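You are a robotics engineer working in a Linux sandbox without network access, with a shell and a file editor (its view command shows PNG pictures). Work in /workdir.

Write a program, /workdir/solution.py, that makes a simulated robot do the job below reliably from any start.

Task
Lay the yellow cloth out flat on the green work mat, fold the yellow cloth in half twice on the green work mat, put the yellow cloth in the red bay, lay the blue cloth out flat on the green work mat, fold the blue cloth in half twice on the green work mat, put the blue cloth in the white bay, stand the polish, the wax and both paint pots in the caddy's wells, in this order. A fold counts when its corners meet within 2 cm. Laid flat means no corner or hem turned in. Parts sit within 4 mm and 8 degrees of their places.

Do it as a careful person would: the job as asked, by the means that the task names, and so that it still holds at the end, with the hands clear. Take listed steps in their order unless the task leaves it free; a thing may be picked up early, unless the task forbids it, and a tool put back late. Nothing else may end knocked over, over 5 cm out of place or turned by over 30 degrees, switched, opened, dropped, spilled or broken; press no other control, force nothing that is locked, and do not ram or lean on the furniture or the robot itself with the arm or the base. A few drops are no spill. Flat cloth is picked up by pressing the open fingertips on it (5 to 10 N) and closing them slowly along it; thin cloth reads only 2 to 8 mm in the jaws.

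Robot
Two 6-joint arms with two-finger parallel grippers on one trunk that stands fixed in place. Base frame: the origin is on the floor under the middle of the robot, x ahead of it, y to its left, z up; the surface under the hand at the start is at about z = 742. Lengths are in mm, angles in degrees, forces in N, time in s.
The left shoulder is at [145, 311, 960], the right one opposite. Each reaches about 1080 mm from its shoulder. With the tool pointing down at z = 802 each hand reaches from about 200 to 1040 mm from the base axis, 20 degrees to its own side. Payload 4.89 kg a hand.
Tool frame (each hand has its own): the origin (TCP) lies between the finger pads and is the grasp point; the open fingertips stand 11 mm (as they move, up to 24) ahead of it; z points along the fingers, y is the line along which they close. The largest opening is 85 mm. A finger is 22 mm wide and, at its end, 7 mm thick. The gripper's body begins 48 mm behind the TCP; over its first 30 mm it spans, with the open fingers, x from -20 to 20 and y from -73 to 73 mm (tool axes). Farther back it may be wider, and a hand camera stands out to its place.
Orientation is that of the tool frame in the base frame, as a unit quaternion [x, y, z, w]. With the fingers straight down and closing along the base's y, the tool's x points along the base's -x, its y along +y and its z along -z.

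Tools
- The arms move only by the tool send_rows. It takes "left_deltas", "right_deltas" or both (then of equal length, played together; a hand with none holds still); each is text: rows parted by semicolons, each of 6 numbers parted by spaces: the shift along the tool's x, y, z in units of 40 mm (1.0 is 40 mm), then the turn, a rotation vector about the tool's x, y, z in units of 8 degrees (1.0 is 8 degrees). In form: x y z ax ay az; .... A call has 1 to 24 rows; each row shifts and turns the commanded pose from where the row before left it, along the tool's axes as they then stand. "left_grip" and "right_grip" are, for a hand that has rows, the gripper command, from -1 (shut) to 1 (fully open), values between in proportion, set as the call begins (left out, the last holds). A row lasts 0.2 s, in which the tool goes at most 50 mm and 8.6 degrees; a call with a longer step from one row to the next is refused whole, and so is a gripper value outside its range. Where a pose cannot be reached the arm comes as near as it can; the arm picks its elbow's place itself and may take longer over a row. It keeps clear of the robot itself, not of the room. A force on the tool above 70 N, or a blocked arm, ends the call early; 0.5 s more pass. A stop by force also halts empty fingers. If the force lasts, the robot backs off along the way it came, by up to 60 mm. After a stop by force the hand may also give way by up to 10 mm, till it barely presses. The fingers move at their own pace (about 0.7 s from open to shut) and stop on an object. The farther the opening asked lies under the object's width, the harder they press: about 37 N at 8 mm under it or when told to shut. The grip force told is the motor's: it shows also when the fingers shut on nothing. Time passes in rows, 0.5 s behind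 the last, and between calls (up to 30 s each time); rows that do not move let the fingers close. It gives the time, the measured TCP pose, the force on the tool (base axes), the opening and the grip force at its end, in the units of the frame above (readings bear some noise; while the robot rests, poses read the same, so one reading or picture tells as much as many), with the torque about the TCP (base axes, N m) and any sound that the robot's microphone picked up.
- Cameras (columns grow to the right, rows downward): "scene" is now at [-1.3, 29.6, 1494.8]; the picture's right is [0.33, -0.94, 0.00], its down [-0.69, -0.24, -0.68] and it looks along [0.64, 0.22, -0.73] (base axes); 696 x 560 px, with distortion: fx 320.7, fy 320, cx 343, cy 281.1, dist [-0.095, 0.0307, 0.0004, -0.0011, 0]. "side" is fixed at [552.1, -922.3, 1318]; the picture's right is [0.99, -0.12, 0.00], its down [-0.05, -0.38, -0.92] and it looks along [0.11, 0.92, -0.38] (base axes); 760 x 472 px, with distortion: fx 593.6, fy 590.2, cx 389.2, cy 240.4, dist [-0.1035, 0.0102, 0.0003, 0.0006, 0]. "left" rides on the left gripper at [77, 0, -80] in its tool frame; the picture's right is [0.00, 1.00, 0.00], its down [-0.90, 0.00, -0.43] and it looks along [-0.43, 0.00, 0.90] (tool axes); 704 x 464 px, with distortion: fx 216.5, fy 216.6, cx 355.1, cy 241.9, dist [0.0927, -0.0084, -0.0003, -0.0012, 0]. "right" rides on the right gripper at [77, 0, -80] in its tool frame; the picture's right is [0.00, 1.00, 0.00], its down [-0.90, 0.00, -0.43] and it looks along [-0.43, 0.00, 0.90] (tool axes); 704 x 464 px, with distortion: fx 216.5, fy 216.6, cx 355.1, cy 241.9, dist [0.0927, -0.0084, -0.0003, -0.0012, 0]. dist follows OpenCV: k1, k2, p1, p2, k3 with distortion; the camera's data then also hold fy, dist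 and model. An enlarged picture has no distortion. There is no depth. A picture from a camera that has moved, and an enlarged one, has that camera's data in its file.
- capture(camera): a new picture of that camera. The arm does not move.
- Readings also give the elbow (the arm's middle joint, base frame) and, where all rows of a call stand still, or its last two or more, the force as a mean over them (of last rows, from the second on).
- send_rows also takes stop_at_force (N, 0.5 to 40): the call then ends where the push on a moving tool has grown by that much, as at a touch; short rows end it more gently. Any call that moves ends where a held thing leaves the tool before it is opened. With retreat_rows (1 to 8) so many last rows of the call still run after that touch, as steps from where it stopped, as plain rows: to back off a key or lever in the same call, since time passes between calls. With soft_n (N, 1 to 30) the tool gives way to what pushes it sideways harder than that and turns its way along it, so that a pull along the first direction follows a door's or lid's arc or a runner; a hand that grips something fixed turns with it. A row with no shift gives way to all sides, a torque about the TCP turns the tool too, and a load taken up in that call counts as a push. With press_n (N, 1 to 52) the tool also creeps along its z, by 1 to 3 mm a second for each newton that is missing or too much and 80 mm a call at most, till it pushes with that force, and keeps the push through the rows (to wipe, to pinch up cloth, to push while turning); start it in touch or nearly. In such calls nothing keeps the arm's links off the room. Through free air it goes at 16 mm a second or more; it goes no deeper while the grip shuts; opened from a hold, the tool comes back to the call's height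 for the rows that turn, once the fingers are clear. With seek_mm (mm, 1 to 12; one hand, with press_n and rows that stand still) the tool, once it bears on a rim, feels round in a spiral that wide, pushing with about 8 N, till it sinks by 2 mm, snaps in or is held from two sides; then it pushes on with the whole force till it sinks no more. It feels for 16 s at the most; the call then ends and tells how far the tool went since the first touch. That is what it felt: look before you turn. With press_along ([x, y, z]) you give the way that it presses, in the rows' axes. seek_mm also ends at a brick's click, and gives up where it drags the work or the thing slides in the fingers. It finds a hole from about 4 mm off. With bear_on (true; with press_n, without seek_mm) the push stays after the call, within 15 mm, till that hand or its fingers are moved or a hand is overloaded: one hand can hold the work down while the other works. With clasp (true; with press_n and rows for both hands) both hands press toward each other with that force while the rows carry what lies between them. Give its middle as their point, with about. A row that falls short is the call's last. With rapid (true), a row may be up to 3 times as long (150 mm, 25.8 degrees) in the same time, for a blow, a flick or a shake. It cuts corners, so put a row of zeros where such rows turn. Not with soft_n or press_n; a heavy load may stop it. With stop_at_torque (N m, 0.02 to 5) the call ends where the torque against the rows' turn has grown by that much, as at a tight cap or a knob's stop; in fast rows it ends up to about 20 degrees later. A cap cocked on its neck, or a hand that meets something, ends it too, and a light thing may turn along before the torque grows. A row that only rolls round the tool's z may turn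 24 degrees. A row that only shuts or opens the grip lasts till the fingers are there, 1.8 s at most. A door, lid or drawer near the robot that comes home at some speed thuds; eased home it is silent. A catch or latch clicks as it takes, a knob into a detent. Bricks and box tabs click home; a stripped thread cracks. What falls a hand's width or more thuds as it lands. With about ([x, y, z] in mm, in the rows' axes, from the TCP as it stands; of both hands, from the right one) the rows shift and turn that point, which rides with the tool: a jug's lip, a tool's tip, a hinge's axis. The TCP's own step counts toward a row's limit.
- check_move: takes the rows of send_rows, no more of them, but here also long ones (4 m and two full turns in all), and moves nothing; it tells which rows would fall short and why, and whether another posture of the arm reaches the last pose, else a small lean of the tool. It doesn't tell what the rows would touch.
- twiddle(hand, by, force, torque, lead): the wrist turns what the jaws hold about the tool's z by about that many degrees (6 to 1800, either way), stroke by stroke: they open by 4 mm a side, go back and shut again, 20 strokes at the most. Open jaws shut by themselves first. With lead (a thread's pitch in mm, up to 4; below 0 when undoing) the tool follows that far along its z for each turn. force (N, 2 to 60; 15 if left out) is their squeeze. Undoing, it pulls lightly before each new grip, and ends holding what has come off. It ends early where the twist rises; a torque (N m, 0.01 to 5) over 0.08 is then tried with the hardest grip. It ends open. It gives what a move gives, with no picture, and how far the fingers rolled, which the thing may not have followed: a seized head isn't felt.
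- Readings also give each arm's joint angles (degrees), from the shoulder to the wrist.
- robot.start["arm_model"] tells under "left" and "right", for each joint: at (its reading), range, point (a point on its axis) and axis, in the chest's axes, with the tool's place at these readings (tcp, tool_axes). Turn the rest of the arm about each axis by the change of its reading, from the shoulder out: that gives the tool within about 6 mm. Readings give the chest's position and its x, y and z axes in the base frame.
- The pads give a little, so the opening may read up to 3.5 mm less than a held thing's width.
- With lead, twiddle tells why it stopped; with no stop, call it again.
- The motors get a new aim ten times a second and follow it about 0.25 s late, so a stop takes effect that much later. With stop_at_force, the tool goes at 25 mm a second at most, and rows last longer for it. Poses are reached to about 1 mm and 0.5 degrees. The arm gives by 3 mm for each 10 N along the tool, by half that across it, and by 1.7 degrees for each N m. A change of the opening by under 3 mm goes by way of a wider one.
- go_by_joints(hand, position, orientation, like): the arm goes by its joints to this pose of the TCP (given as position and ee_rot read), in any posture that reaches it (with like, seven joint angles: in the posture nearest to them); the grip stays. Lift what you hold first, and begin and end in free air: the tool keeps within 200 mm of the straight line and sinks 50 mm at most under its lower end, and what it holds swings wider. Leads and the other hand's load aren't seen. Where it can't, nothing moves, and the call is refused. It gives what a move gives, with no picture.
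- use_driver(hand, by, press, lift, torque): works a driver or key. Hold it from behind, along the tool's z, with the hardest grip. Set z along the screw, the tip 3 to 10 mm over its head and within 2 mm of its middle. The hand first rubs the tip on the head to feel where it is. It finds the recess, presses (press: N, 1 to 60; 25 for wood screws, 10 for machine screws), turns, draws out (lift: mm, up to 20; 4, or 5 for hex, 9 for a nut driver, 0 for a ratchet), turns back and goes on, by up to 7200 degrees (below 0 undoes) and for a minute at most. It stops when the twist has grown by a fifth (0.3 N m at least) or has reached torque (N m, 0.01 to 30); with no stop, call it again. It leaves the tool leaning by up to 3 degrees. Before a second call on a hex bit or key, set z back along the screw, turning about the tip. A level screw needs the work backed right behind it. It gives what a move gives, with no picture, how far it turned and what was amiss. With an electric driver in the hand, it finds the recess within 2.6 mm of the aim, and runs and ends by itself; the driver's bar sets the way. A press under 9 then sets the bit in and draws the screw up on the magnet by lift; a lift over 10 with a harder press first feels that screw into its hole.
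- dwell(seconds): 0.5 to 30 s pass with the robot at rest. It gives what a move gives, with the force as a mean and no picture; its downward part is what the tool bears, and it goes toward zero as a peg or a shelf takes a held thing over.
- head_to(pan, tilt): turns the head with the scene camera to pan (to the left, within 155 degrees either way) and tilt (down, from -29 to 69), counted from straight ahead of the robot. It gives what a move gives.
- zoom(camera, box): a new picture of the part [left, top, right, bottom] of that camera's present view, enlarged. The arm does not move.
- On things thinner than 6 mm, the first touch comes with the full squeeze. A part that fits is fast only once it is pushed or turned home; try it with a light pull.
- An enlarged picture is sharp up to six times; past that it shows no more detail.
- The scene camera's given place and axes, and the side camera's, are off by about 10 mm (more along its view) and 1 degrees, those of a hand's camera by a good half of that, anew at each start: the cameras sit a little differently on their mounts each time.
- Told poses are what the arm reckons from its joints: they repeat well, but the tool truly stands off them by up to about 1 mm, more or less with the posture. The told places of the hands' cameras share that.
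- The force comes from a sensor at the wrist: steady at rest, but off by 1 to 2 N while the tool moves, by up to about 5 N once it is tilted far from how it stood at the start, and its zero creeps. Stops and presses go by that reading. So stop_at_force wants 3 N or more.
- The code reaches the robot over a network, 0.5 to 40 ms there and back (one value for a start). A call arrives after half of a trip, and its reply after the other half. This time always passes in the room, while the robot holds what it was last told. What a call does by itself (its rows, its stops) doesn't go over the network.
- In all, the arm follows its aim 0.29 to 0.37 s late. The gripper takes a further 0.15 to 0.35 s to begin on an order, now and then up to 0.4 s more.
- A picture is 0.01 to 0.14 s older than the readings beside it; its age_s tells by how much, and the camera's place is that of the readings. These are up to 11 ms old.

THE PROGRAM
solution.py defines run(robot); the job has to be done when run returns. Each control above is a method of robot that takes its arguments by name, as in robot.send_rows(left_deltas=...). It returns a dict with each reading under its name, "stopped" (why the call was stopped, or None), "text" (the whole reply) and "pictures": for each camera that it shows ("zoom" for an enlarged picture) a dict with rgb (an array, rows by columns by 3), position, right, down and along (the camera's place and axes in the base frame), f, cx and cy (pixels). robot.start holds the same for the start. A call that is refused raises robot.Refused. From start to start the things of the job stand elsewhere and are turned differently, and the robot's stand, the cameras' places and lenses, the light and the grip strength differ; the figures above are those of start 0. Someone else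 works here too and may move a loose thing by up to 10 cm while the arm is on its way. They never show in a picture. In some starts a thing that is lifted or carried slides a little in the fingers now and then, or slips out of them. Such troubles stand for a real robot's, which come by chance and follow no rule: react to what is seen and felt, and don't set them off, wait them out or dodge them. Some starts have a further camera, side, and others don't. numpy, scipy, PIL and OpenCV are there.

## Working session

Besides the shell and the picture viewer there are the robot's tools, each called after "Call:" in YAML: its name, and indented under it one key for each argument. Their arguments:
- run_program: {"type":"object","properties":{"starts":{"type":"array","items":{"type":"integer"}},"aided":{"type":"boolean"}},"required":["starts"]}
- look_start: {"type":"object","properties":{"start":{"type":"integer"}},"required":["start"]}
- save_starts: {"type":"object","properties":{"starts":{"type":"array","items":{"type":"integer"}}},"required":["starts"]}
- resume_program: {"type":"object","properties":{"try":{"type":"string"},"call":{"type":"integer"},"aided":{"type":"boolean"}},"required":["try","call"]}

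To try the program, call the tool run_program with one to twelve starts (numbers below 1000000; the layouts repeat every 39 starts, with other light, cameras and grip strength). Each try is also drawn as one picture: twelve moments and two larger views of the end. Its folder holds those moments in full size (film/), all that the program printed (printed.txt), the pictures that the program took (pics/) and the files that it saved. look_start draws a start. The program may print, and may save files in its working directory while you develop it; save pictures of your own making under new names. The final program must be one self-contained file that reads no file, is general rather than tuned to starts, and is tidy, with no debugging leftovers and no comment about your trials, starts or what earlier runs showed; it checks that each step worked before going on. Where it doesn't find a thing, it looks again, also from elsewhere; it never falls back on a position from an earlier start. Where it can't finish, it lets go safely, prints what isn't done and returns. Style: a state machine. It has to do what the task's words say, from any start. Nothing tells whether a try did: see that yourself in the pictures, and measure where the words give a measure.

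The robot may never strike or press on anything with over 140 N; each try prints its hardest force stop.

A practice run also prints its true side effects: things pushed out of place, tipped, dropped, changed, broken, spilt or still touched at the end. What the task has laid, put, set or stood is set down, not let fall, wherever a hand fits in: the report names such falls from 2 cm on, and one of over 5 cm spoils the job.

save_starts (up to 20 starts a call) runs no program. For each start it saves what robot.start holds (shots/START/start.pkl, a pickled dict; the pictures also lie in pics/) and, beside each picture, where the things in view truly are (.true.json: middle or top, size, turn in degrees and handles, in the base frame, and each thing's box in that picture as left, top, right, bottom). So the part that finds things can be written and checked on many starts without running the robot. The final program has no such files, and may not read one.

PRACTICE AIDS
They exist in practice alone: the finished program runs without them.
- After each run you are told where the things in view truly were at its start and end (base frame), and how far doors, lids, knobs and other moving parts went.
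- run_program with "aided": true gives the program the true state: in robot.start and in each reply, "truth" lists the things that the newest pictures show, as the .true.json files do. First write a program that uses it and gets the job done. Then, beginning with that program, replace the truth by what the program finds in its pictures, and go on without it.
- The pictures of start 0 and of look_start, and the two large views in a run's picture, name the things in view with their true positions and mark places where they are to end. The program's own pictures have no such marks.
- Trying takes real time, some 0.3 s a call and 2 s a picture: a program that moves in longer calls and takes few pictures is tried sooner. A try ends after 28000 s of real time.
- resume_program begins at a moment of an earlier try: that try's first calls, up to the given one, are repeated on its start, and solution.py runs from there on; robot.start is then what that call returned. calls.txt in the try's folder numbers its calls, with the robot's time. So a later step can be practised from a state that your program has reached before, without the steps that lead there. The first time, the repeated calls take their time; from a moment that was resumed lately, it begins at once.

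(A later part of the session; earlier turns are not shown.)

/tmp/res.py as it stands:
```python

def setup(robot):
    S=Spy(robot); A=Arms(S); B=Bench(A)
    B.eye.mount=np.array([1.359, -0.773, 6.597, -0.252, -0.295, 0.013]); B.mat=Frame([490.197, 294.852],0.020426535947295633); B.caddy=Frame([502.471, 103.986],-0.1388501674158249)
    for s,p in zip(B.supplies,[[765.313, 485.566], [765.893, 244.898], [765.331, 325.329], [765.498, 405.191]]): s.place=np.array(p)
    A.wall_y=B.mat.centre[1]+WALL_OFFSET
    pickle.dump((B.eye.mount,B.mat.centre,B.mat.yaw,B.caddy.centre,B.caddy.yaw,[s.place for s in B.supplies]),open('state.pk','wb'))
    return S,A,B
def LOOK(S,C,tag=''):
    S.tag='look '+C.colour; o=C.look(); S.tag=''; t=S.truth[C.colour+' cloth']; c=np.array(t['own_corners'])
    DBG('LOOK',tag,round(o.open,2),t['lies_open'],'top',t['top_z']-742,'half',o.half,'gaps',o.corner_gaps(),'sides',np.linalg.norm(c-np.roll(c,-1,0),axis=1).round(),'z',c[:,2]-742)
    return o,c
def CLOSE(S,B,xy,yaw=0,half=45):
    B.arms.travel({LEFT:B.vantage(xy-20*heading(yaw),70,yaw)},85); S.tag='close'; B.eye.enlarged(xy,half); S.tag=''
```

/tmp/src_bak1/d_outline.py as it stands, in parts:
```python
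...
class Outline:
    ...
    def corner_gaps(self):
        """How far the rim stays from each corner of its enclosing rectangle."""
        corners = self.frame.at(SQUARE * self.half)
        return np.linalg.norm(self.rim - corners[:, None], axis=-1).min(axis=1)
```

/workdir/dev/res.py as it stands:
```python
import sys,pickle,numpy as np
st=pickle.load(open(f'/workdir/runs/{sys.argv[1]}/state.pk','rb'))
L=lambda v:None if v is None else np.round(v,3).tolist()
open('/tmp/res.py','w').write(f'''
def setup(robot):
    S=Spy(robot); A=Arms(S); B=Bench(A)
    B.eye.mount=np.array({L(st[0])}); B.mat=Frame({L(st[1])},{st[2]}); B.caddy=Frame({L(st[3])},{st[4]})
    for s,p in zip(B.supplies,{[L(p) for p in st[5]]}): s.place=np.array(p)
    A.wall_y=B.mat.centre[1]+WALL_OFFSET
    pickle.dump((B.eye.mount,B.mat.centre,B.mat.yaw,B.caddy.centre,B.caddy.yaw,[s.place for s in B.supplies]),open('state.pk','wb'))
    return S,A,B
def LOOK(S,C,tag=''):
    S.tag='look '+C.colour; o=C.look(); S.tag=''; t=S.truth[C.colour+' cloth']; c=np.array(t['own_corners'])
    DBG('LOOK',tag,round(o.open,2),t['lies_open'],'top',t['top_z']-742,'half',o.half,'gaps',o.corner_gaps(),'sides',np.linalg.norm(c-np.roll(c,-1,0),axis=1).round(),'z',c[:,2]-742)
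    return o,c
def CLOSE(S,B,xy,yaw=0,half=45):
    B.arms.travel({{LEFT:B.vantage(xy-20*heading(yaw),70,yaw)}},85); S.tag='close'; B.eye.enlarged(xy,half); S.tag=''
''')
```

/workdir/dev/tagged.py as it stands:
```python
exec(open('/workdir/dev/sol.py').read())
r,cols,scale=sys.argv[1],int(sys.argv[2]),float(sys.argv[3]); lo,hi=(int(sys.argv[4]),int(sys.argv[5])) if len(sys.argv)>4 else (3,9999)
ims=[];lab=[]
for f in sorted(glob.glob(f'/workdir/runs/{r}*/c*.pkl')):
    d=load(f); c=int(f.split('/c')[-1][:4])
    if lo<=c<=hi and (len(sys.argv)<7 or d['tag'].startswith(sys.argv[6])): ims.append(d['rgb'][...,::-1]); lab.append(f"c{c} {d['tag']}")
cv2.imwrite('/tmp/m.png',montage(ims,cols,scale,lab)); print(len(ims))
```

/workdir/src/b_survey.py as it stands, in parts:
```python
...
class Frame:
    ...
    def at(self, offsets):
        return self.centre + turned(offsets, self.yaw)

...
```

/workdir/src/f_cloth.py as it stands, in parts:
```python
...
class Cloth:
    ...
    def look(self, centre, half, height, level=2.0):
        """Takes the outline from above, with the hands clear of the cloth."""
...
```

```bash
cd /workdir && cat src/d_outline.py src/e_bench.py src/g_job.py dev/dbg.py dev/main.py dev/mk.sh dev/log.sh
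```

```text
# ---------------------------------------------------------------- a cloth's outline

SIDE = 250.0
Vertex = namedtuple("Vertex", "index place inward angle corner")


def ramp(value, zero, one):
    return float(np.clip((value - zero) / (one - zero), 0, 1))


def cloth_rim(view, colour, centre, half, caddy, height=2.0):
    """The rim of the largest patch of that colour: anticlockwise, a point to each mm."""
    points = grid(centre, half, 1.0)
    top = cv2.GaussianBlur(view.sample(at_height(points, height), balanced(view.rgb)), (0, 0), 0.8)
    over_caddy = (np.abs(caddy.offsets(points)) < CADDY_HALF + 12).all(axis=-1)
    mask = colour_mask(top, colour, np.where(over_caddy, 1.0, 0.55)).astype(np.uint8)
    mask = cv2.morphologyEx(cv2.medianBlur(mask, 3), cv2.MORPH_CLOSE, np.ones((3, 3)))
    mask = largest_patch(mask)
    if mask.sum() < 3000:
        return None
    contour = cv2.findContours(mask.astype(np.uint8), cv2.RETR_EXTERNAL, cv2.CHAIN_APPROX_NONE)[0][0]
    rim = gaussian_filter1d(points[contour[:, 0, 1], contour[:, 0, 0]], 1.0, axis=0, mode="wrap")
    if cv2.contourArea(rim.astype(np.float32), oriented=True) < 0:
        rim = rim[::-1]
    run = np.r_[0, np.cumsum(np.linalg.norm(np.diff(rim, axis=0), axis=1))]
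    return np.column_stack([np.interp(np.arange(run[-1]), run, column) for column in rim.T])


class Outline:
    """What a cloth's rim, seen from above, tells about how it lies."""

    def __init__(self, rim):
        self.rim = rim
        self.contour = rim.astype(np.float32)
        self.open = cv2.contourArea(self.contour) / SIDE ** 2
        centre, size, angle = cv2.minAreaRect(self.contour)
        self.frame = Frame(centre, wrap(angle, 90))
        self.half = np.abs(self.frame.offsets(rim)).max(axis=0)
        self.vertices = self._vertices()
        self.corners = self._corners()
        self.sides = np.linalg.norm(np.roll(self.corners, -1, axis=0) - self.corners, axis=1)
        self.gaps = np.array([max(-self.depth(corner), 0) for corner in self.corners])

    def _chords(self, near, far):
        def ahead(by):
            return np.roll(self.rim, -by, axis=0) @ [1, 1j]
        return ahead(-near) - ahead(-far), ahead(far) - ahead(near)

    def _turning(self, near, far):
        before, after = self._chords(near, far)
        return np.angle(after / before, deg=True)

    def _vertices(self):
        """The rim's points, each with how much it looks like one of the cloth's own corners."""
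        turning, fine, wide = self._turning(0, 12), self._turning(1, 7), self._turning(4, 24)
        before, after = self._chords(3, 20)
        vertices = []
        for i in np.flatnonzero((turning > 24) & (turning == maximum_filter1d(turning, 29, mode="wrap"))):
            inward = 1j * (before[i] / abs(before[i]) + after[i] / abs(after[i]))
            corner = ramp(fine[i], 50, 75) * ramp(wide[i], 55, 78) * (0.4 + 0.6 * ramp(wide[i], 135, 108))
            vertices.append(Vertex(i, self.rim[i], unit([inward.real, inward.imag]), 180 - wide[i], corner))
        return vertices

    def depth(self, point):
        """How far inside the rim a point lies."""
        return cv2.pointPolygonTest(self.contour, (float(point[0]), float(point[1])), True)

    def waviness(self, a, b):
        """How far the rim between two vertices strays from the straight line, on its straighter side."""
        gaps = np.roll(gap_to_segment(self.rim, a.place, b.place), -a.index)
        return min(part.max() for part in np.split(gaps, [(b.index - a.index) % len(gaps)]))

    def gap(self, point):
        return float(np.linalg.norm(self.rim - point, axis=1).min())

    def crossing(self, point, direction):
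        """The rim's point next to a point, on the line through it in that direction."""
        offsets = np.abs(turned(self.rim - point, -bearing(direction)))
        return self.rim[(offsets @ [1, 8]).argmin()]

    def _corners(self):
        """Where the hems of a four-sided cloth meet or would meet, anticlockwise from the near right."""
        corners = self.frame.at(SQUARE * self.half)
        for corner in corners:
            rim = np.roll(self.rim, -np.linalg.norm(self.rim - corner, axis=1).argmin(), axis=0)
            skip = int(min(8 + 1.5 * self.gap(corner), len(rim) / 12))
            span = len(rim) // 12
            (a, p), (b, q) = (cv2.fitLine(hem.astype(np.float32), cv2.DIST_L1, 0, 0.01, 0.01).reshape(2, 2)
                              for hem in (rim[skip:skip + span], rim[-skip - span:-skip]))
            if abs(across(a) @ b) > 0.8:
                corner[:] = p + a * ((q - p) @ across(b)) / (a @ across(b))
        return corners


# ---------------------------------------------------------------- the bench and its supplies

class Supply:
    def __init__(self, kind, well_y):
        self.kind, self.well_y = kind, well_y
        self.place = None
        self.stowed = False


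class Bench:
    """Knows where the mat, the caddy and the supplies are, and handles the supplies."""

    def __init__(self, arms):
        self.arms = arms
        self.eye = Eye(arms)
        self.mat = self.caddy = None
        self.supplies = [Supply(kind, y) for kind, y in WELLS]

    def vantage(self, xy, height, yaw=0.0):
        p = self.arms.leaned(LEFT, pose(xy, height, yaw))
        if p is None:
            raise Setback("no place to look from")
        return p

    def aside(self):
        """Where the right hand waits, out of the left one's way and sight."""
        return pose([430, self.mat.centre[1] - 420], 200, 50)

    def room_at(self, place):
        """Whether fingers can work there: on the table, clear of the caddy and of the supplies."""
        return (self.mat.offsets(place)[0] > 15 - MAT_HALF[0]
                and (np.abs(self.caddy.offsets(place)) - CADDY_HALF).max() > 35
                and all(norm(s.place - place) > s.kind.radius + 55 for s in self.loose()))

    def free_depth(self):
        """How far behind its middle the mat is free of supplies."""
        return min((self.mat.offsets(s.place)[0] - s.kind.radius for s in self.loose()), default=260.0)

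    def overviews(self):
        views = []
        for offset, height, yaw in (((30, 120), 320, 0), ((20, 90), 320, 75), ((120, 140), 220, 0),
                                    ((20, 40), 320, -75), ((0, -130), 200, -90)):
            self.arms.travel({LEFT: self.vantage(self.mat.at(offset), height, yaw), RIGHT: RIGHT_REST}, 85)
            views.append(self.eye.whole())
        return views

    def survey(self):
        """Finds the mat, calibrates the camera on it, and finds the caddy and the supplies."""
        robot = self.arms.robot
        self.mat = find_mat(View(robot.capture(camera="scene")["pictures"]["scene"]))
        for pan in (15, 40, -15):
            if self.mat is None:
                self.arms.travel({RIGHT: RIGHT_REST})
                robot.head_to(pan=pan, tilt=50)
                self.mat = find_mat(View(robot.capture(camera="scene")["pictures"]["scene"]))
        if self.mat is None:
            raise Setback("the mat is not to be seen")
        pictures = [view.picture for view in self.overviews()]
        self.eye.mount, self.mat, agreement = calibrate(pictures, self.mat)
        if agreement < 0.7:
            raise Setback("the pictures of the mat disagree")
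        self.arms.wall_y = self.mat.centre[1] + WALL_OFFSET
        views = [View(picture, self.eye.mount) for picture in pictures]
        self.locate_caddy(views[::-1], Frame(self.mat.at(CADDY_OFFSET), self.mat.yaw))
        self.locate_supplies(views)

    def locate_caddy(self, views, near):
        for view in views:
            caddy = find_caddy(view, near)
            if caddy is not None:
                self.caddy = caddy
                return
        raise Setback("the caddy is not to be seen")

    def loose(self):
        """The supplies that are known to stand outside the caddy."""
        return [s for s in self.supplies if not s.stowed and s.place is not None]

    def locate_supplies(self, views):
        taken = [(self.caddy.at([0, y]), 35) for _, y in WELLS]
        for supply in self.supplies:
            if not supply.stowed:
                supply.place = find_supply(views, supply.kind, self.mat.at([90, 150]), (310, 300), 1.5, taken)
                if supply.place is not None:
                    taken.append((supply.place, supply.kind.radius))

    def level(self, xy):
        """The height of the surface there: the caddy's floor, the mat or the table."""
        if (np.abs(self.caddy.offsets(xy)) < CADDY_HALF).all():
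            return CADDY_FLOOR
        return 0.0 if (np.abs(self.mat.offsets(xy)) < MAT_HALF).all() else -2.0

    def sight(self, kind, near, yaw, half=25):
        """Looks closely for such a thing standing near a place."""
        foot = self.level(near)
        top = foot + kind.height
        self.arms.travel({LEFT: self.vantage(near, top + 80, yaw)}, 85)
        view = self.eye.enlarged(near, half + kind.lid + 12, top)
        lifted = kind._replace(height=top, band_height=kind.band_height + foot)
        return find_supply([view], lifted, near, half, 0.7)

    def grips(self, supply, goal=None):
        """The pose to take a supply with most room for the fingers, and the same at the goal."""
        others = [s for s in self.loose() if s is not supply]
        choices = []
        for yaw in range(-120, 91, 15):
            ends = [pose(xy, self.level(xy) + supply.kind.grip + lift, yaw)
                    for lift in (0, 55) for xy in (supply.place, supply.place if goal is None else goal)]
            ends = self.arms.pitched(LEFT, ends, 24)
            if ends is None:
                continue
            jaws = supply.place + np.outer([-1, 1], heading(yaw + 90)) * (supply.kind.radius + 28)
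            gaps = [gap_to_segment(s.place, *jaws) - s.kind.radius for s in others]
            gaps.extend((np.abs(self.caddy.offsets(jaws)) - CADDY_HALF).max(axis=1))
            choices.append((min(gaps + [35]) - 0.6 * abs(ends[0][4]) - 0.02 * abs(yaw), ends[:2]))
        return max(choices, key=lambda choice: choice[0])[1] if choices else None

    def take(self, supply, goal=None):
        """Grips a supply where a last look finds it; returns the poses that grips() gives."""
        kind = supply.kind
        ends = self.grips(supply, goal)
        if ends is None:
            raise Setback(f"the {kind.name} is out of reach")
        supply.place = self.sight(kind, supply.place, ends[0][3])
        if supply.place is None:
            raise Setback(f"the {kind.name} is no longer where it was")
        grip = np.r_[supply.place, ends[0][2:]]
        self.arms.move(LEFT, raised(grip, kind.height - kind.grip + 10), opening=2 * kind.radius + 22)
        if self.arms.feel(LEFT, grip, 5, 5):
            raise Setback(f"the fingers met something beside the {kind.name}")
        self.arms.stay([LEFT], 2, opening=2 * kind.radius - 10)
        if not self.holds(kind):
            raise Setback(f"the fingers missed the {kind.name}")
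        return grip, ends[1]

    def holds(self, kind):
        return abs(self.arms.width(LEFT) + 1 - 2 * kind.radius) < 4

    def carry_height(self, supply, start, goal):
        """How high a supply's foot must be to pass over what stands along a straight way."""
        tops = [s.kind.height for s in self.loose() if s is not supply
                and gap_to_segment(s.place, start, goal) < s.kind.radius + supply.kind.radius + 24]
        way = np.linspace(start, goal, 30)
        if (np.abs(self.caddy.offsets(way)) < CADDY_HALF + supply.kind.radius + 15).all(axis=1).any():
            tops.append(CADDY_TOP + 14)
        return max(tops, default=0) + 8

    def let_go(self, kind):
        self.arms.stay([LEFT], 2, opening=2 * kind.radius + 14)
        self.arms.move(LEFT, raised(self.arms.pose(LEFT), kind.height - kind.grip + 12), step=20)

    def in_the_way(self):
        return [s for s in self.loose() if self.mat.offsets(s.place)[0] - s.kind.radius < WORK_FAR]

    def set_down(self, supply, offsets):
        """Stands a supply at the first of these places on the mat that is free and in reach."""
        spot = next((p for p in self.mat.at(offsets)
                     if all(norm(s.place - p) > 72 for s in self.loose() if s is not supply)
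                     and self.arms.pitched(LEFT, [pose(p, 80)], 16) and self.grips(supply, p)), None)
        if spot is None:
            raise Setback(f"no room for the {supply.kind.name}")
        grip, goal = self.take(supply, spot)
        lift = self.carry_height(supply, supply.place, spot)
        supply.place = None
        self.arms.follow([{LEFT: raised(grip, lift), "step": 20}, {LEFT: raised(goal, lift)},
                          {LEFT: raised(goal, 5), "step": 20}], step=30)
        self.arms.feel(LEFT, raised(goal, -1), 2, 4)
        at = self.arms.pose(LEFT)
        self.let_go(supply.kind)
        supply.place = self.sight(supply.kind, spot, goal[3])
        if supply.place is None:
            raise Setback(f"the {supply.kind.name} does not stand where it was put")
        aside = turned(supply.place - at[:2], -goal[3])
        DBG('  e', aside, goal[3:5])
        if norm(aside) < 4:
            self.eye.mount[0] -= 0.4 * aside[1]

    def park(self, supply):
        """Stands a supply behind the part of the mat that the cloths need."""
        def cost(offset):
            spot = self.mat.at(offset)
            return 2 * self.carry_height(supply, supply.place, spot) + 0.1 * norm(spot - supply.place) - offset[0]

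        self.set_down(supply, sorted(itertools.product((275, 255, 240, 225), range(-130, 191, 80)), key=cost))

    def stow(self, supply):
        """Stands a supply in its well."""
        arms, kind, yaw = self.arms, supply.kind, self.caddy.yaw + 90
        gate = self.caddy.at([75, CADDY_HALF[1] + 70])
        upright = self.grips(supply)
        if upright is None or upright[0][4]:
            self.set_down(supply, self.mat.offsets(gate) + [[0, 0], [0, 80], [-80, 0], [-80, 80]])
        well = self.caddy.at([0, supply.well_y])
        arms.travel({LEFT: self.vantage(well, CADDY_TOP + 80, yaw)}, 85)
        well = find_well(self.eye.enlarged(well, 45, CADDY_TOP), kind, well, 12)
        if well is None:
            raise Setback(f"the well for the {kind.name} is not to be seen")
        self.caddy.centre += well - self.caddy.at([0, supply.well_y])
        grip = self.take(supply)[0]
        ahead = (grip - arms.pose(LEFT))[:2] @ heading(grip[3])
        low = kind.grip + self.carry_height(supply, grip[:2], gate)
        high = max(low, kind.grip + CADDY_TOP + 20)
        supply.place = None
        arms.follow([{LEFT: pose(grip, low, grip[3]), "step": 20}, {LEFT: pose(gate, low, grip[3])},
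                     {LEFT: pose(gate, low, yaw)}, {LEFT: pose(gate, high, yaw)},
                     {LEFT: pose(self.caddy.at([75, supply.well_y]), high, yaw)},
                     {LEFT: pose(well, high, yaw)}], step=35)
        self.insert(kind, pose(well - ahead * heading(yaw), kind.grip + CADDY_FLOOR, yaw))
        self.let_go(kind)
        seen = self.sight(kind, well, yaw, 6)
        DBG('  seen', None if seen is None else seen - well)
        if seen is None or norm(seen - well) > 4:
            raise Setback(f"the {kind.name} does not stand in its well")
        supply.stowed = True

    def insert(self, kind, seated):
        """Lowers the held supply into a well, trying places round about while it meets the rim."""
        tries = [(1.8 * (i + j % 2 / 2), 1.5 * j) for i in range(-4, 5) for j in range(-1, 2)]
        for offset in sorted(tries, key=lambda o: np.hypot(o[0], 1.5 * o[1])):
            goal = shifted(seated, turned(offset, seated[3]))
            self.arms.move(LEFT, raised(goal, CADDY_TOP + 3), step=10)
            self.arms.feel(LEFT, goal, 2.5, 5)
            DBG('  ins', self.arms.pose(LEFT) - seated, self.arms.force(LEFT))
            if self.arms.pose(LEFT)[2] < seated[2] + 9:
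                return
            self.arms.move(LEFT, raised(self.arms.pose(LEFT), 4), step=10, rest=0)
        raise Setback(f"the {kind.name} does not go into its well")


# ---------------------------------------------------------------- the job

def is_spread(outline):
    return outline.open > 0.9 and np.abs(outline.sides - SIDE).max() < 14 and outline.gaps.max() < 40


def is_strip(outline):
    return (np.abs(outline.sides - [125, 250, 125, 250]).max() < 14 and outline.gaps.max() < 12)


def is_square(outline):
    return np.abs(outline.sides - 125).max() < 14 and outline.gaps.max() < 12


class Job:
    """The state machine: each state is a method that does one step and returns the next state."""

    def __init__(self, robot):
        self.robot = robot
        self.arms = Arms(robot)
        self.bench = Bench(self.arms)
        self.cloths = [Cloth(self.bench, colour) for colour in BAYS]
        self.dressed = 0

    @property
    def cloth(self):
        return self.cloths[0]

    def run(self):
        state, setbacks = self.survey, 0
        for _ in range(200):
            try:
                last = state  # DBG
                state = state()
                if NOTE(self, last, state): break  # DBG
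            except (Setback, self.robot.Refused) as trouble:
                DBG('SETBACK', state.__name__, str(trouble)[:90], *[(self.arms.pose(h).round(), self.arms.width(h)) for h in HANDS])
                setbacks += 1
                state = self.recover
            if state is None or setbacks > 25:
                break

    def survey(self):
        self.bench.survey()
        return self.clear_mat

    def clear_mat(self):
        bench = self.bench
        if any(s.place is None for s in bench.supplies):
            bench.locate_supplies(bench.overviews())
        if not bench.in_the_way():
            return self.inspect
        bench.park(min(bench.in_the_way(), key=lambda s: (s.kind is not POLISH, -s.place[0])))
        return self.clear_mat

    def inspect(self):
        cloth = self.cloth
        places = [(0, LANE_Y + 20), HEAPS[cloth.colour], (-160, 100), (0, -150)]
        outline = cloth.find(places if cloth.outline else places[1:] + places[:1])
        if not is_spread(outline):
            return self.trail if self.bench.mat.offsets(outline.frame.centre)[1] > 280 else self.spread
        if outline.gaps.max() > 8:
            return self.dress if self.dressed < 3 else self.spread
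        return self.fold_once

    def trail(self):
        self.cloth.trail(self.cloth.choose_point())
        return self.inspect

    def unfold(self):
        self.cloth.trail(self.cloth.choose_point(35))
        return self.inspect

    def spread(self):
        grips = self.cloth.choose_pair()
        if grips is None:
            return self.trail
        self.dressed = 0
        self.cloth.spread(grips)
        return self.inspect

    def dress(self):
        self.dressed += 1
        self.cloth.dress(self.cloth.outline.gaps.argmax())
        return self.inspect

    def check(self, half, level):
        hands = np.mean([self.arms.pose(h)[:2] for h in HANDS], axis=0)
        return self.cloth.look(hands + half, 190, 260, level)

    def fold_once(self):
        self.cloth.fold_once()
        outline = self.check([75, 0], 4)
        return self.inspect if outline is None else self.fold_twice if is_strip(outline) else self.unfold

    def fold_twice(self):
        self.cloth.fold_twice()
        outline = self.check([0, 70], 6)
        return self.inspect if outline is None else self.put_away if is_square(outline) else self.unfold

    def put_away(self):
        self.cloth.put_away()
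        self.cloth.look(self.bench.caddy.at(BAYS[self.cloth.colour]), 120, 200, 10)
        NOTE(self, self.put_away, self.put_away)  # DBG
        self.cloths.pop(0)
        return self.inspect if self.cloths else self.stow

    def stow(self):
        bench = self.bench
        supply = next((s for s in bench.supplies if not s.stowed), None)
        if supply is None:
            return None
        if supply.place is None:
            bench.locate_supplies(bench.overviews())
        if supply.place is None:
            raise Setback(f"the {supply.kind.name} is not to be seen")
        bench.stow(supply)
        return self.stow

    def recover(self):
        """Sets down what the hands hold, and lets go of it."""
        arms, mat = self.arms, self.bench.mat
        if self.bench.caddy is None:
            return self.survey
        shut = {h: arms.pose(h) for h in HANDS if arms.width(h) < 15}
        if any(arms.width(h) > 0.5 and p[2] > 25 for h, p in shut.items()):
            room = min(min(mat.offsets(p[:2])[0] + 150, p[2]) for p in shut.values())
            arms.follow([{h: np.r_[p[:2] - turned([max(room, 0), 0], mat.yaw), 25, p[3:]] for h, p in shut.items()}], step=20)
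        for hand in HANDS:
            if arms.width(hand) < 60:
                self.cloths[0].let_go([hand], arms.width(hand) + 22) if self.cloths else arms.stay([hand], 2, opening=arms.width(hand) + 15)
        return self.clear_mat if self.cloths else self.stow

import pickle, time
np.set_printoptions(suppress=True, precision=1, linewidth=200)
class Spy:
    """dev wrapper: counts calls, keeps truth, saves pictures"""
    def __init__(s, robot):
        SPY.append(s); s._r=robot; s.start=robot.start; s.Refused=robot.Refused; s.calls=0; s.truth={}; s.last=dict(robot.start); s.pots=[]
        s._note(robot.start,'start')
        if 'left_position' not in s.start:
            s.start=dict(s.dwell(seconds=0.5))
    def _note(s,rep,name):
        s.last.update(rep)
        T=rep.get('truth') or []
        for t in T: s.truth[t['name']]=t
        if T: s.pots=[t for t in T if t['name']=='paint pot'] or s.pots
        for c,p in (rep.get('pictures') or {}).items():
            d=dict(p); d['rgb']=cv2.imencode('.png',np.ascontiguousarray(p['rgb'][...,::-1]))[1]
            d['truth']=dict(s.truth); d['pots']=s.pots; d['tag']=getattr(s,'tag','') if 'tag' in s.__dict__ else ''
            d['readings']={k:v for k,v in s.last.items() if k.startswith(('left_','right_','time'))}
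            pickle.dump(d,open(f'c{s.calls:04d}_{c}.pkl','wb'))
    def __getattr__(s,n):
        f=getattr(s._r,n)
        def g(**kw):
            rep=f(**kw); s.calls+=1; s._note(rep,n)
            if n=='send_rows':
                o={k:v for k,v in kw.items() if 'deltas' not in k}
                for h in HANDS:
                    if h+'_deltas' in kw:
                        r=np.array([x.split() for x in kw[h+'_deltas'].split(';')],float)
                        print(s.calls,rep['time_s'],h[0],len(r),r[:,:3].sum(0)*40,o,'->',np.array(rep[h+'_position'])-[0,0,766],'F',rep[h+'_wrist_force'],'m',rep.get(h+'_mean force',[0,0,'-'])[2],'w',rep[h+'_width'],(rep['stopped'] or '')[:60],file=TRACE,flush=True)
                x=[l for l in rep['text'].split('\n') if l and not l.startswith(('left_','right_','chest','head','time','stops so')) and 'joints allow' not in l and 'as was asked' not in l]
                if x: DBG('      TEXT',x)
            return rep
        return g
    def st(s,h,tag=''):
        L=s.last; print(tag,'c',s.calls,'t',L['time_s'],h[0],L[h+'_position'],'F',L[h+'_wrist_force'],'w',L[h+'_width'])
    def cl(s,n='yellow cloth',tag=''):
        t=s.truth[n]; print('   ',tag,'c',s.calls,np.array(t['own_corners']).astype(int).tolist(),t['lies_open'],t['top_z']); return np.array(t['own_corners'])
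LOG=open('log.txt','w')
SPY=[]; TRACE=open('trace.txt','w')
def DBG(*a):
    s=SPY[0] if SPY else None
    print(f'[{s.calls} {s.last["time_s"]:.0f}s]' if s else '',*a,file=LOG,flush=True)
def TIPS(S,tag,hand='left',box=(280,205,430,345)):
    S.tag='t '+tag; S.zoom(camera=hand,box=list(box)); S.tag=''
def OC(S,col='yellow'):
    return np.array(S.truth[col+' cloth']['own_corners'])-[0,0,742]
def pairs(c):
    D=np.linalg.norm(c[:,None]-c,axis=-1); return np.array([D[0,1],D[1,2],D[2,3],D[3,0],D[0,2],D[1,3]]).round().astype(int)
def TRUE(C,tag):
    S=SPY[0]; TIPS(S,tag); TIPS(S,tag,'right')
    if C.colour+' cloth' in S.truth: c=OC(S,C.colour); DBG('  ',tag,[C.arms.width(h) for h in HANDS],pairs(c),'z',c[:,2])
def NOTE(J,last,nxt):
    S=SPY[0]; B=J.bench; n=last.__name__
    pickle.dump((B.eye.mount,B.mat.centre,B.mat.yaw,B.caddy.centre,B.caddy.yaw,[s.place for s in B.supplies]),open('state.pk' if J.cloths else 'state2.pk','wb')) if B.caddy else 0
    if J.cloths and J.cloth.outline and (n in('inspect','fold_once','fold_twice') or last==nxt and n=='put_away'):
        o=J.cloth.outline; t=S.truth.get(J.cloth.colour+' cloth')
        DBG(J.cloth.colour[0].upper(),n,'>',nxt.__name__,f'{o.open:.2f}',*((o.sides.round(),o.gaps.round()) if o.open>.85 or n!='inspect' else ()),'T',*((t['lies_open'],pairs(OC(S,J.cloth.colour)) if o.open>.85 or n!='inspect' else '') if t else ()))
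    elif n=='stow': DBG('stow',[s.stowed for s in B.supplies])
    return S.last['time_s']>TMAX or STOP(J,n,nxt and nxt.__name__)
TMAX=1100; STOP=lambda J,a,b:False
def run(robot):
    Job(Spy(robot)).run()
#!/bin/bash
cd /workdir; cat src/*.py dev/dbg.py "$@" > solution.py; python3 -m pyflakes solution.py 2>/dev/null | head; python3 -c "import ast;ast.parse(open('/workdir/solution.py').read())"; date
#!/bin/bash
for r in /workdir/runs/$1*; do echo "== $(basename $r)"; sed 's/np.float64(\([^)]*\))/\1/g; s/array(\([^)]*\))/\1/g; s/\. /  /g; s/\.,/,/g; s/\.\]/]/g; s/  */ /g; s/\(\.[0-9][0-9]\)[0-9]*/\1/g' $r/log.txt | grep -E "${2:-.}" | cut -c1-${3:-220}; done
```

```bash
cd /workdir && cat src/b_survey.py src/c_things.py; python3 - <<'E'
import re
s=open('/workdir/dev/res.py').read()
s=s.replace("o=C.look(); S.tag=''; t=","o=C.look(C.bench.mat.at([0,100]),225,330); S.tag=''; t=").replace("o.corner_gaps()","o.gaps")
open('/workdir/dev/res.py','w').write(s)
E
python3 dev/res.py 035_start12; dev/mk.sh /tmp/res.py dev/e21.py
```

```text
# ---------------------------------------------------------------- colours

HUES = {"red": (-18, 18, 0.45), "yellow": (38, 80, 0.5), "green": (100, 168, 0.14),
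        "teal": (165, 200, 0.3), "blue": (184, 228, 0.34)}       # from, to, least saturation
MAT_COLOUR = np.array([0.74, 1.0, 0.86])


def colour_mask(rgb, colour, strictness=1.0):
    hue, saturation, value = cv2.split(cv2.cvtColor(rgb.astype(np.float32), cv2.COLOR_RGB2HSV))
    low, high, least = HUES[colour]
    return ((hue - low) % 360 < high - low) & (saturation > least * strictness) & (value > 25)


def balanced(rgb):
    """The picture without its colour cast, judged by the mat."""
    mat = rgb[colour_mask(rgb, "green")]
    if len(mat) < 2000:
        return rgb.astype(np.float32)
    seen = np.median(mat, axis=0)
    return (rgb * (MAT_COLOUR * seen[1] / seen)).astype(np.float32)


def grid(centre, half, pitch):
    """Plane points round a centre: rows go along x, columns along y."""
    half = np.broadcast_to(half, 2)
    axes = [c + pitch * np.arange(-int(h / pitch), int(h / pitch) + 1) for c, h in zip(centre, half)]
    return np.stack(np.meshgrid(*axes, indexing="ij"), axis=-1)


def largest_patch(mask):
    count, labels, stats, _ = cv2.connectedComponentsWithStats(mask.astype(np.uint8))
    return labels == 1 + stats[1:, cv2.CC_STAT_AREA].argmax() if count > 1 else labels > 0


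def peak(profiles):
    """Each row's highest value and its place, to a fraction of a sample."""
    at = np.clip(profiles.argmax(axis=1), 1, profiles.shape[1] - 2)
    a, b, c = (profiles[np.arange(len(profiles)), at + k] for k in (-1, 0, 1))
    return b, at + np.clip((c - a) / 2 / np.maximum(2 * b - a - c, 1e-9), -1, 1)


# ---------------------------------------------------------------- the mat

class Frame:
    """The place and turn of something that lies on the table."""

    def __init__(self, centre, yaw=0.0):
        self.centre, self.yaw = np.array(centre, float), float(yaw)

    def at(self, offsets):
        return self.centre + turned(offsets, self.yaw)

    def offsets(self, points):
        return turned(np.asarray(points, float) - self.centre, -self.yaw)


def find_mat(view):
    """The mat's rough place, from a picture of the whole table."""
    pitch = 5.0
    points = grid([700, 100], [650, 900], pitch)
    top = view.sample(at_height(points, 0))
    found = (colour_mask(top, "green") | colour_mask(top, "red")).astype(np.float32)
    cover = cv2.blur(found, tuple((2 * MAT_HALF[::-1] / pitch).astype(int)),
                     borderType=cv2.BORDER_CONSTANT)
    if cover.max() < 0.4:
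        return None
    return Frame(points[cover > 0.99 * cover.max()].mean(axis=0))


def mat_edge_pixels(view, mat, reach):
    """Pixels on the mat's edges, each with its edge's outward normal in the mat's frame."""
    steps = np.linspace(-reach - 8, reach + 8, int(2 * reach + 17))
    pixels, normals = [], []
    for normal in np.array([[1.0, 0], [-1, 0], [0, 1]]):
        along = np.linspace(-0.96, 0.96, 60)[:, None] * across(normal)
        lines = ((normal + along) * MAT_HALF)[:, None] + steps[:, None] * normal
        points = at_height(mat.at(lines), 0)
        rgb = view.sample(points).astype(np.float32)
        green = cv2.GaussianBlur(rgb[..., 1] - (rgb[..., 0] + rgb[..., 2]) / 2, (9, 1), 1.5)
        at = np.clip(peak(-np.gradient(green, axis=1))[1], 7, len(steps) - 8)
        rows, inner, outer = np.arange(len(at)), at.astype(int) - 6, at.astype(int) + 7
        is_mat, shown = colour_mask(rgb, "green"), view.shows(points)
        good = (is_mat[rows, inner] & ~is_mat[rows, outer] & shown[rows, inner] & shown[rows, outer]
                & (np.abs(steps[0] + at) < reach))
        edge = lines[:, 0] + at[:, None] * normal
        pixels.append(view.pixels(at_height(mat.at(edge[good]), 0)))
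        normals.append(np.tile(normal, (good.sum(), 1)))
    return np.concatenate(pixels), np.concatenate(normals)


def calibrate(pictures, mat):
    """Fits the hand camera's mount and the mat's frame to the mat's edges in several pictures.

    Returns both, and the share of the edge points that agree with them.
    """
    fit = np.r_[np.zeros(6), mat.centre, mat.yaw]
    for reach in (60, 25, 8, 5):
        edges = [mat_edge_pixels(View(p, fit[:6]), Frame(fit[6:8], fit[8]), reach) for p in pictures]

        def misses(x):
            frame = Frame(x[6:8], x[8])
            gaps = [((frame.offsets(View(p, x[:6]).ground(pixels)) - normals * MAT_HALF)
                     * normals).sum(axis=1) for p, (pixels, normals) in zip(pictures, edges)]
            return np.concatenate(gaps + [x[:3] / 4, x[3:6] / 0.5])

        fit = least_squares(misses, fit, loss="soft_l1" if reach > 10 else "cauchy",
                            f_scale=reach / 10).x
    agreeing = np.abs(misses(fit)) < 1.5
    return fit[:6], Frame(fit[6:8], fit[8]), agreeing.sum() / max(len(agreeing), 200)


# ---------------------------------------------------------------- the caddy and its supplies

Kind = namedtuple("Kind", "name radius height lid grip band band_height")
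POLISH = Kind("polish", 16.5, 88.0, 9.7, 30.0, "blue", 35.0)
WAX = Kind("wax", 22.0, 36.0, 22.0, 20.0, "green", 14.0)
POT = Kind("paint pot", 12.5, 40.0, 11.4, 20.0, "teal", 24.0)

CADDY_OFFSET = np.array([13.0, -192.0])         # where it usually stands in the mat's frame
CADDY_HALF = np.array([202.0, 88.0])
CADDY_TOP, CADDY_FLOOR = 20.0, 4.0
BAYS = {"yellow": np.array([-114.0, 0.0]), "blue": np.array([114.0, 0.0])}
BAY_HALF = 83.0
WELLS = ((POLISH, 58.5), (WAX, -56.3), (POT, -13.8), (POT, 19.1))


def ring_score(image, radius):
    """For each pixel, how well the image's edges follow a circle round it (1 at best)."""
    level = np.log(cv2.GaussianBlur(image.astype(np.float32), (0, 0), 0.8) + 20)
    slope = cv2.Sobel(level, -1, 1, 0) + 1j * cv2.Sobel(level, -1, 0, 1)
    field = (slope ** 2).sum(axis=-1) / ((np.abs(slope) ** 2).sum(axis=-1) + 0.25)
    span = np.arange(-int(radius) - 3, int(radius) + 4)
    spot = span + 1j * span[:, None]
    ring = np.exp(-0.5 * (np.abs(spot) - radius) ** 2)
    kernel = ring / ring.sum() * np.exp(2j * np.angle(spot))
    return sum(cv2.filter2D(part(field).astype(np.float32), -1, part(kernel).astype(np.float32))
               for part in (np.real, np.imag))


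def disc_mean(values, radius):
    disc = cv2.getStructuringElement(cv2.MORPH_ELLIPSE, (2 * int(radius) + 1,) * 2)
    return cv2.filter2D(values.astype(np.float32), -1, disc / disc.sum())


def supply_score(view, kind, points, pitch):
    """How well the picture fits such a thing standing at each point, and where it can tell."""
    tops = at_height(points, kind.height)
    top = view.sample(tops)
    _, saturation, value = cv2.split(cv2.cvtColor(top.astype(np.float32), cv2.COLOR_RGB2HSV))
    if kind.name == POLISH.name:
        lid_like = value < 55
    else:
        lid_like = (saturation < 0.3) & ~colour_mask(top, "green") & (value > 50)
    score = np.maximum(ring_score(top, kind.lid / pitch), 0) * disc_mean(lid_like, 0.85 * kind.lid / pitch)
    toward = view.place[:2] - points
    distance = np.linalg.norm(toward, axis=-1, keepdims=True) + 1e-6
    side = view.sample(at_height(points + kind.radius * toward / distance, kind.band_height))
    banded = disc_mean(colour_mask(side, kind.band), 2 / pitch)
    aslant = np.clip(((distance[..., 0] - kind.radius) / (view.place[2] - MAT_Z) - 0.12) / 0.15, 0, 1)
    score *= 1 - 0.55 * aslant * (1 - np.minimum(2 * banded, 1))
    return score, disc_mean(view.shows(tops), kind.lid / pitch + 2) > 0.99


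def summit(score, points, pitch):
    """The place of a score's highest hill."""
    near = np.linalg.norm(points - points.reshape(-1, 2)[score.argmax()], axis=-1) < 4 * pitch
    weight = np.maximum(score - 0.8 * score.max(), 0) * near
    return (points * weight[..., None]).sum(axis=(0, 1)) / weight.sum()


def find_supply(views, kind, centre, half, pitch, taken=()):
    """Where near the centre a thing of that kind stands, outside the taken (place, radius) discs."""
    points = grid(centre, np.add(half, kind.lid + 5), pitch)
    scores, shown = map(np.array, zip(*(supply_score(v, kind, points, pitch) for v in views)))
    score = (scores * shown).sum(axis=0) / np.maximum(shown.sum(axis=0), min(len(views), 2))
    for place, radius in taken:
        score[np.linalg.norm(points - place, axis=-1) < radius + 0.6 * kind.radius] = 0
    return summit(score, points, pitch) if score.max() > 0.25 else None


def find_well(view, kind, near, half):
    """The mouth of the empty well for that kind."""
    pitch = 0.5
    points = grid(near, half + kind.radius + 5, pitch)
    score = ring_score(view.sample(at_height(points, CADDY_TOP - 1)), (kind.radius + 1) / pitch)
    score[np.linalg.norm(points - near, axis=-1) > half] = 0
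    return summit(score, points, pitch) if score.max() > 0.2 else None


def find_caddy(view, near):
    """The frame of the caddy with its wells empty: roughly by the red bay, then by the wells."""
    points = grid(near.at(BAYS["yellow"]), 220, 2.0)
    red = colour_mask(view.sample(at_height(points, CADDY_TOP / 2)), "red")
    red = cv2.morphologyEx(red.astype(np.uint8), cv2.MORPH_OPEN, np.ones((3, 3))) > 0
    bay = largest_patch(disc_mean(red, 25) > 0.01) & red
    if bay.sum() < 300:
        return None
    centre, _, angle = cv2.minAreaRect(points[bay].astype(np.float32))
    yaw = near.yaw + wrap(angle - near.yaw, 90)
    rough = Frame(centre - turned(BAYS["yellow"], yaw), yaw)
    wells = [find_well(view, kind, rough.at([0, y]), 15) for kind, y in WELLS[:2]]
    if wells[0] is None or wells[1] is None:
        return None
    yaw = bearing(wells[0] - wells[1]) - 90
    caddy = Frame(wells[0] - turned([0, WELLS[0][1]], yaw), yaw)
    return caddy if norm(caddy.at([0, WELLS[1][1]]) - wells[1]) < 4 else None
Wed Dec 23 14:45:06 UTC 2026
```

Call:
resume_program:
  try: "028_start12"
  call: 127
  aided: true

```text
start 12: the program crashed; ended at 274 s after 26 calls; force stops 0; side effects: pk yellow cloth is still touched; picture: runs/040_start12/film.png
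truly, at the start (base frame, mm): yellow cloth middle [425.0, 711.0, 754.0], its own corners [[379.0, 789.0, 741.0], [395.0, 702.0, 741.0], [444.0, 616.0, 741.0], [548.0, 722.0, 744.0]], 32% lying open; green work mat top [490.0, 295.0, 742.0], turned -90.0 degrees; red bay top [389.0, 103.0, 746.0], turned -90.0 degrees; blue cloth middle [694.0, 679.0, 755.0], its own corners [[597.0, 716.0, 749.0], [680.0, 655.0, 741.0], [820.0, 611.0, 741.0], [679.0, 782.0, 745.0]], 38% lying open; white bay top [617.0, 103.0, 746.0], turned -90.0 degrees; polish bottle middle [427.0, 443.0, 786.0], turned 62.0 degrees; wax tin middle [425.0, 355.0, 760.0], turned 136.0 degrees; paint pot middle [649.0, 417.0, 762.0], turned -49.0 degrees; paint pot middle [522.0, 295.0, 762.0], turned -166.0 degrees; polishing caddy middle [503.0, 103.0, 752.0], turned -90.0 degrees; instruction sheet middle [385.0, -150.0, 750.0], its own corners [[273.0, -87.0, 750.0], [288.0, -235.0, 750.0], [497.0, -213.0, 750.0], [482.0, -66.0, 750.0]], 100% lying open
truly, at the end (base frame, mm): yellow cloth middle [563.0, 359.0, 746.0], its own corners [[503.0, 247.0, 743.0], [536.0, 446.0, 743.0], [518.0, 474.0, 749.0], [502.0, 261.0, 744.0]], 42% lying open; green work mat top [490.0, 295.0, 742.0], turned -90.0 degrees; red bay top [389.0, 103.0, 746.0], turned -90.0 degrees; blue cloth middle [694.0, 679.0, 755.0], its own corners [[597.0, 716.0, 749.0], [680.0, 655.0, 741.0], [820.0, 611.0, 741.0], [679.0, 782.0, 745.0]], 38% lying open; white bay top [617.0, 103.0, 746.0], turned -90.0 degrees; polish bottle middle [765.0, 485.0, 784.0], turned 62.0 degrees; wax tin middle [766.0, 245.0, 758.0], turned 136.0 degrees; paint pot middle [766.0, 405.0, 760.0], turned -49.0 degrees; paint pot middle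 [766.0, 325.0, 760.0], turned -166.0 degrees; polishing caddy middle [503.0, 103.0, 752.0], turned -90.0 degrees
truly, parts that move: parts scale tare button slides from 0 (shut) to 2 (open) mm: -0 at the start, -0 to -0 on the way, -0 at the end
Traceback (most recent call last):
  File "solution.py", line 1384, in run
    for hh in (30,70,105): A.follow(st(((0,hh,0),)),rest=1); TIPS(S,f'h{hh}',RIGHT,(305,215,405,305)); DBG(hh,[A.width(h) for h in g],OC(S).ravel())
                                    ~~^^^^^^^^^^^^^
  File "solution.py", line 1382, in st
    def st(way): return [C.station({h:tilted(pose(g[h][:2]-x*f,hh,g[h][3],g[h][4]),tr*30*f) for h in g},16) for x,hh,tr in way]
                         ^^^^^^^^^
AttributeError: 'Cloth' object has no attribute 'station'
```

```bash
cd /workdir && sed -i 's/C.station({h:tilted(pose(g\[h\]\[:2\]-x\*f,hh,g\[h\]\[3\],g\[h\]\[4\]),tr\*30\*f) for h in g},16)/{**{h:tilted(pose(g[h][:2]-x*f,hh,g[h][3],g[h][4]),tr*30*f) for h in g},"step":16}/' dev/e21.py && grep -n "def st" dev/e21.py && dev/mk.sh /tmp/res.py dev/e21.py; dev/log.sh 040
```

```text
24:    def st(way): return [{**{h:tilted(pose(g[h][:2]-x*f,hh,g[h][3],g[h][4]),tr*30*f) for h in g},"step":16} for x,hh,tr in way]
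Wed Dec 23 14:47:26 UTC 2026
== 040_start12
[3 240s] LOOK 0.53 0.5 top 12.0 half [ 66.3 132 ] gaps [4.9 2.1 2.1 1.3] sides [233 36 248 13] z [1 1 6 2]
[3 240s] [492.8 237.1 615.2 228.2 638.2 481.7 512.9 494.2]
[3 240s] [498.2 366.4] [627.2 355.1] -5.02
[4 240s] every row is in reach
[15 260s] shut [9.5, 2.7] [499 251 1 536 446 1 518 474 8 498 264 2]
[18 264s] shut [9.5, 2.7] [502 249 1 536 446 1 518 474 8 500 262 2]
[21 267s] shut [9.5, 2.7] [504 247 1 536 446 1 518 474 8 502 261 2]
[24 270s] shut [9.5, 2.7] [503 247 1 536 446 1 518 474 8 502 261 2]
```

Call:
resume_program:
  try: "028_start12"
  call: 127
  aided: true

```text
start 12: the program ran to its end; ended at 293 s after 45 calls; force stops 0; side effects: none; picture: runs/041_start12/film.png
truly, at the start (base frame, mm): yellow cloth middle [425.0, 711.0, 754.0], its own corners [[379.0, 789.0, 741.0], [395.0, 702.0, 741.0], [444.0, 616.0, 741.0], [548.0, 722.0, 744.0]], 32% lying open; green work mat top [490.0, 295.0, 742.0], turned -90.0 degrees; red bay top [389.0, 103.0, 746.0], turned -90.0 degrees; blue cloth middle [694.0, 679.0, 755.0], its own corners [[597.0, 716.0, 749.0], [680.0, 655.0, 741.0], [820.0, 611.0, 741.0], [679.0, 782.0, 745.0]], 38% lying open; white bay top [617.0, 103.0, 746.0], turned -90.0 degrees; polish bottle middle [427.0, 443.0, 786.0], turned 62.0 degrees; wax tin middle [425.0, 355.0, 760.0], turned 136.0 degrees; paint pot middle [649.0, 417.0, 762.0], turned -49.0 degrees; paint pot middle [522.0, 295.0, 762.0], turned -166.0 degrees; polishing caddy middle [503.0, 103.0, 752.0], turned -90.0 degrees; instruction sheet middle [385.0, -150.0, 750.0], its own corners [[273.0, -87.0, 750.0], [288.0, -235.0, 750.0], [497.0, -213.0, 750.0], [482.0, -66.0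, 750.0]], 100% lying open
truly, at the end (base frame, mm): yellow cloth middle [565.0, 318.0, 748.0], its own corners [[533.0, 385.0, 743.0], [549.0, 367.0, 747.0], [522.0, 390.0, 749.0], [511.0, 372.0, 743.0]], 26% lying open; green work mat top [490.0, 295.0, 742.0], turned -90.0 degrees; red bay top [389.0, 103.0, 746.0], turned -90.0 degrees; blue cloth middle [694.0, 679.0, 755.0], its own corners [[597.0, 716.0, 749.0], [680.0, 655.0, 741.0], [820.0, 611.0, 741.0], [679.0, 782.0, 745.0]], 38% lying open; white bay top [617.0, 103.0, 746.0], turned -90.0 degrees; polish bottle middle [765.0, 485.0, 784.0], turned 62.0 degrees; wax tin middle [766.0, 245.0, 758.0], turned 136.0 degrees; paint pot middle [766.0, 405.0, 760.0], turned -49.0 degrees; paint pot middle [766.0, 325.0, 760.0], turned -166.0 degrees; polishing caddy middle [503.0, 103.0, 752.0], turned -90.0 degrees; instruction sheet middle [385.0, -150.0, 750.0], its own corners [[273.0, -87.0, 750.0], [288.0, -235.0, 750.0], [497.0, -213.0, 750.0], [482.0, -66.0, 750.0]], 100% lying open; parts scale tare button middle [579.0, -305.0, 769.0], slid to -0.0 (shut 0.0, open 2.0); parts scale middle [665.0, -250.0, 759.0], turned -90.0 degrees; art brush middle [650.0, -392.0, 755.0], turned -1.0 degrees; art brush middle [665.0, -420.0, 755.0], turned 2.0 degrees
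truly, parts that move: parts scale tare button slides from 0 (shut) to 2 (open) mm: -0 at the start, -0 to -0 on the way, -0 at the end
```

```bash
cd /workdir && dev/log.sh 041; rm -f /tmp/m.png; python3 dev/tagged.py 041_start12 4 0.5
```

```text
== 041_start12
[3 240s] LOOK 0.53 0.5 top 12.0 half [ 66.3 132 ] gaps [4.9 2.1 2.1 1.3] sides [233 36 248 13] z [1 1 6 2]
[3 240s] [492.8 237.1 615.2 228.2 638.2 481.7 512.9 494.2]
[3 240s] [498.2 366.4] [627.2 355.1] -5.02
[4 240s] every row is in reach
[15 258s] shut [9.5, 2.7] [500 251 1 535 446 1 518 474 7 499 264 2]
[18 262s] shut [9.5, 2.7] [501 251 1 536 446 1 518 474 7 500 264 2]
[21 264s] shut [9.5, 2.7] [502 249 1 536 446 1 518 474 7 500 262 2]
[24 268s] shut [9.5, 2.7] [502 249 1 536 446 1 518 474 7 500 262 2]
[28 272s] 30 [9.5, 2.7] [497 253 1 540 443 1 522 470 9 497 267 2]
[30 274s] 70 [9.5, 2.7] [498 277 1 543 420 1 526 449 3 498 290 2]
[32 275s] 105 [9.5, 2.7] [499 319 1 538 364 3 513 399 1 499 330 7]
[33 277s] TEXT ['right hand out of reach, approached as far as the arm can: row 6 (row 6: joint 3 at its end (1 is at the shoulder); short by 6.0 mm and 0.0 degrees)']
[33 277s] SHORT left [610.5 416.8 140 -5 -20 -0 ] [ -1.9 -14.1 -0.2 0 0.1 -0.1]
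[33 277s] SHORT right [521.3 424.6 140 -5 20 0 ] [ -2.5 -20 -0.1 0.1 -0.1 -0.1]
[35 277s] up [530 385 3 545 395 35 517 419 27 509 397 34] (9.5, [ 0.3, -1 , -0.2]) (2.7, [-0.2, 0.9, -1.9])
[36 281s] over (9.5, [-0.6, -1.2, -1.2], [508.4, 275.7, 14.2, -15.4, 17.1, 31.6]) (2.7, [-1.4, 1.5, -0.6], [597.5, 267.1, 14.7, 5.2, -16.8, 31.4])
[37 281s] [534 385 1 549 367 4 523 389 8 511 372 1]
[41 288s] LOOK fold2 0.29 0.26 top 25.0 half [70.3 70.5] gaps [ 3 13.2 2.2 12.9] sides [24 36 22 26] z [1 5 7 1]
[41 288s] [533 385 1 549 367 5 522 390 7 511 372 1]
14
```

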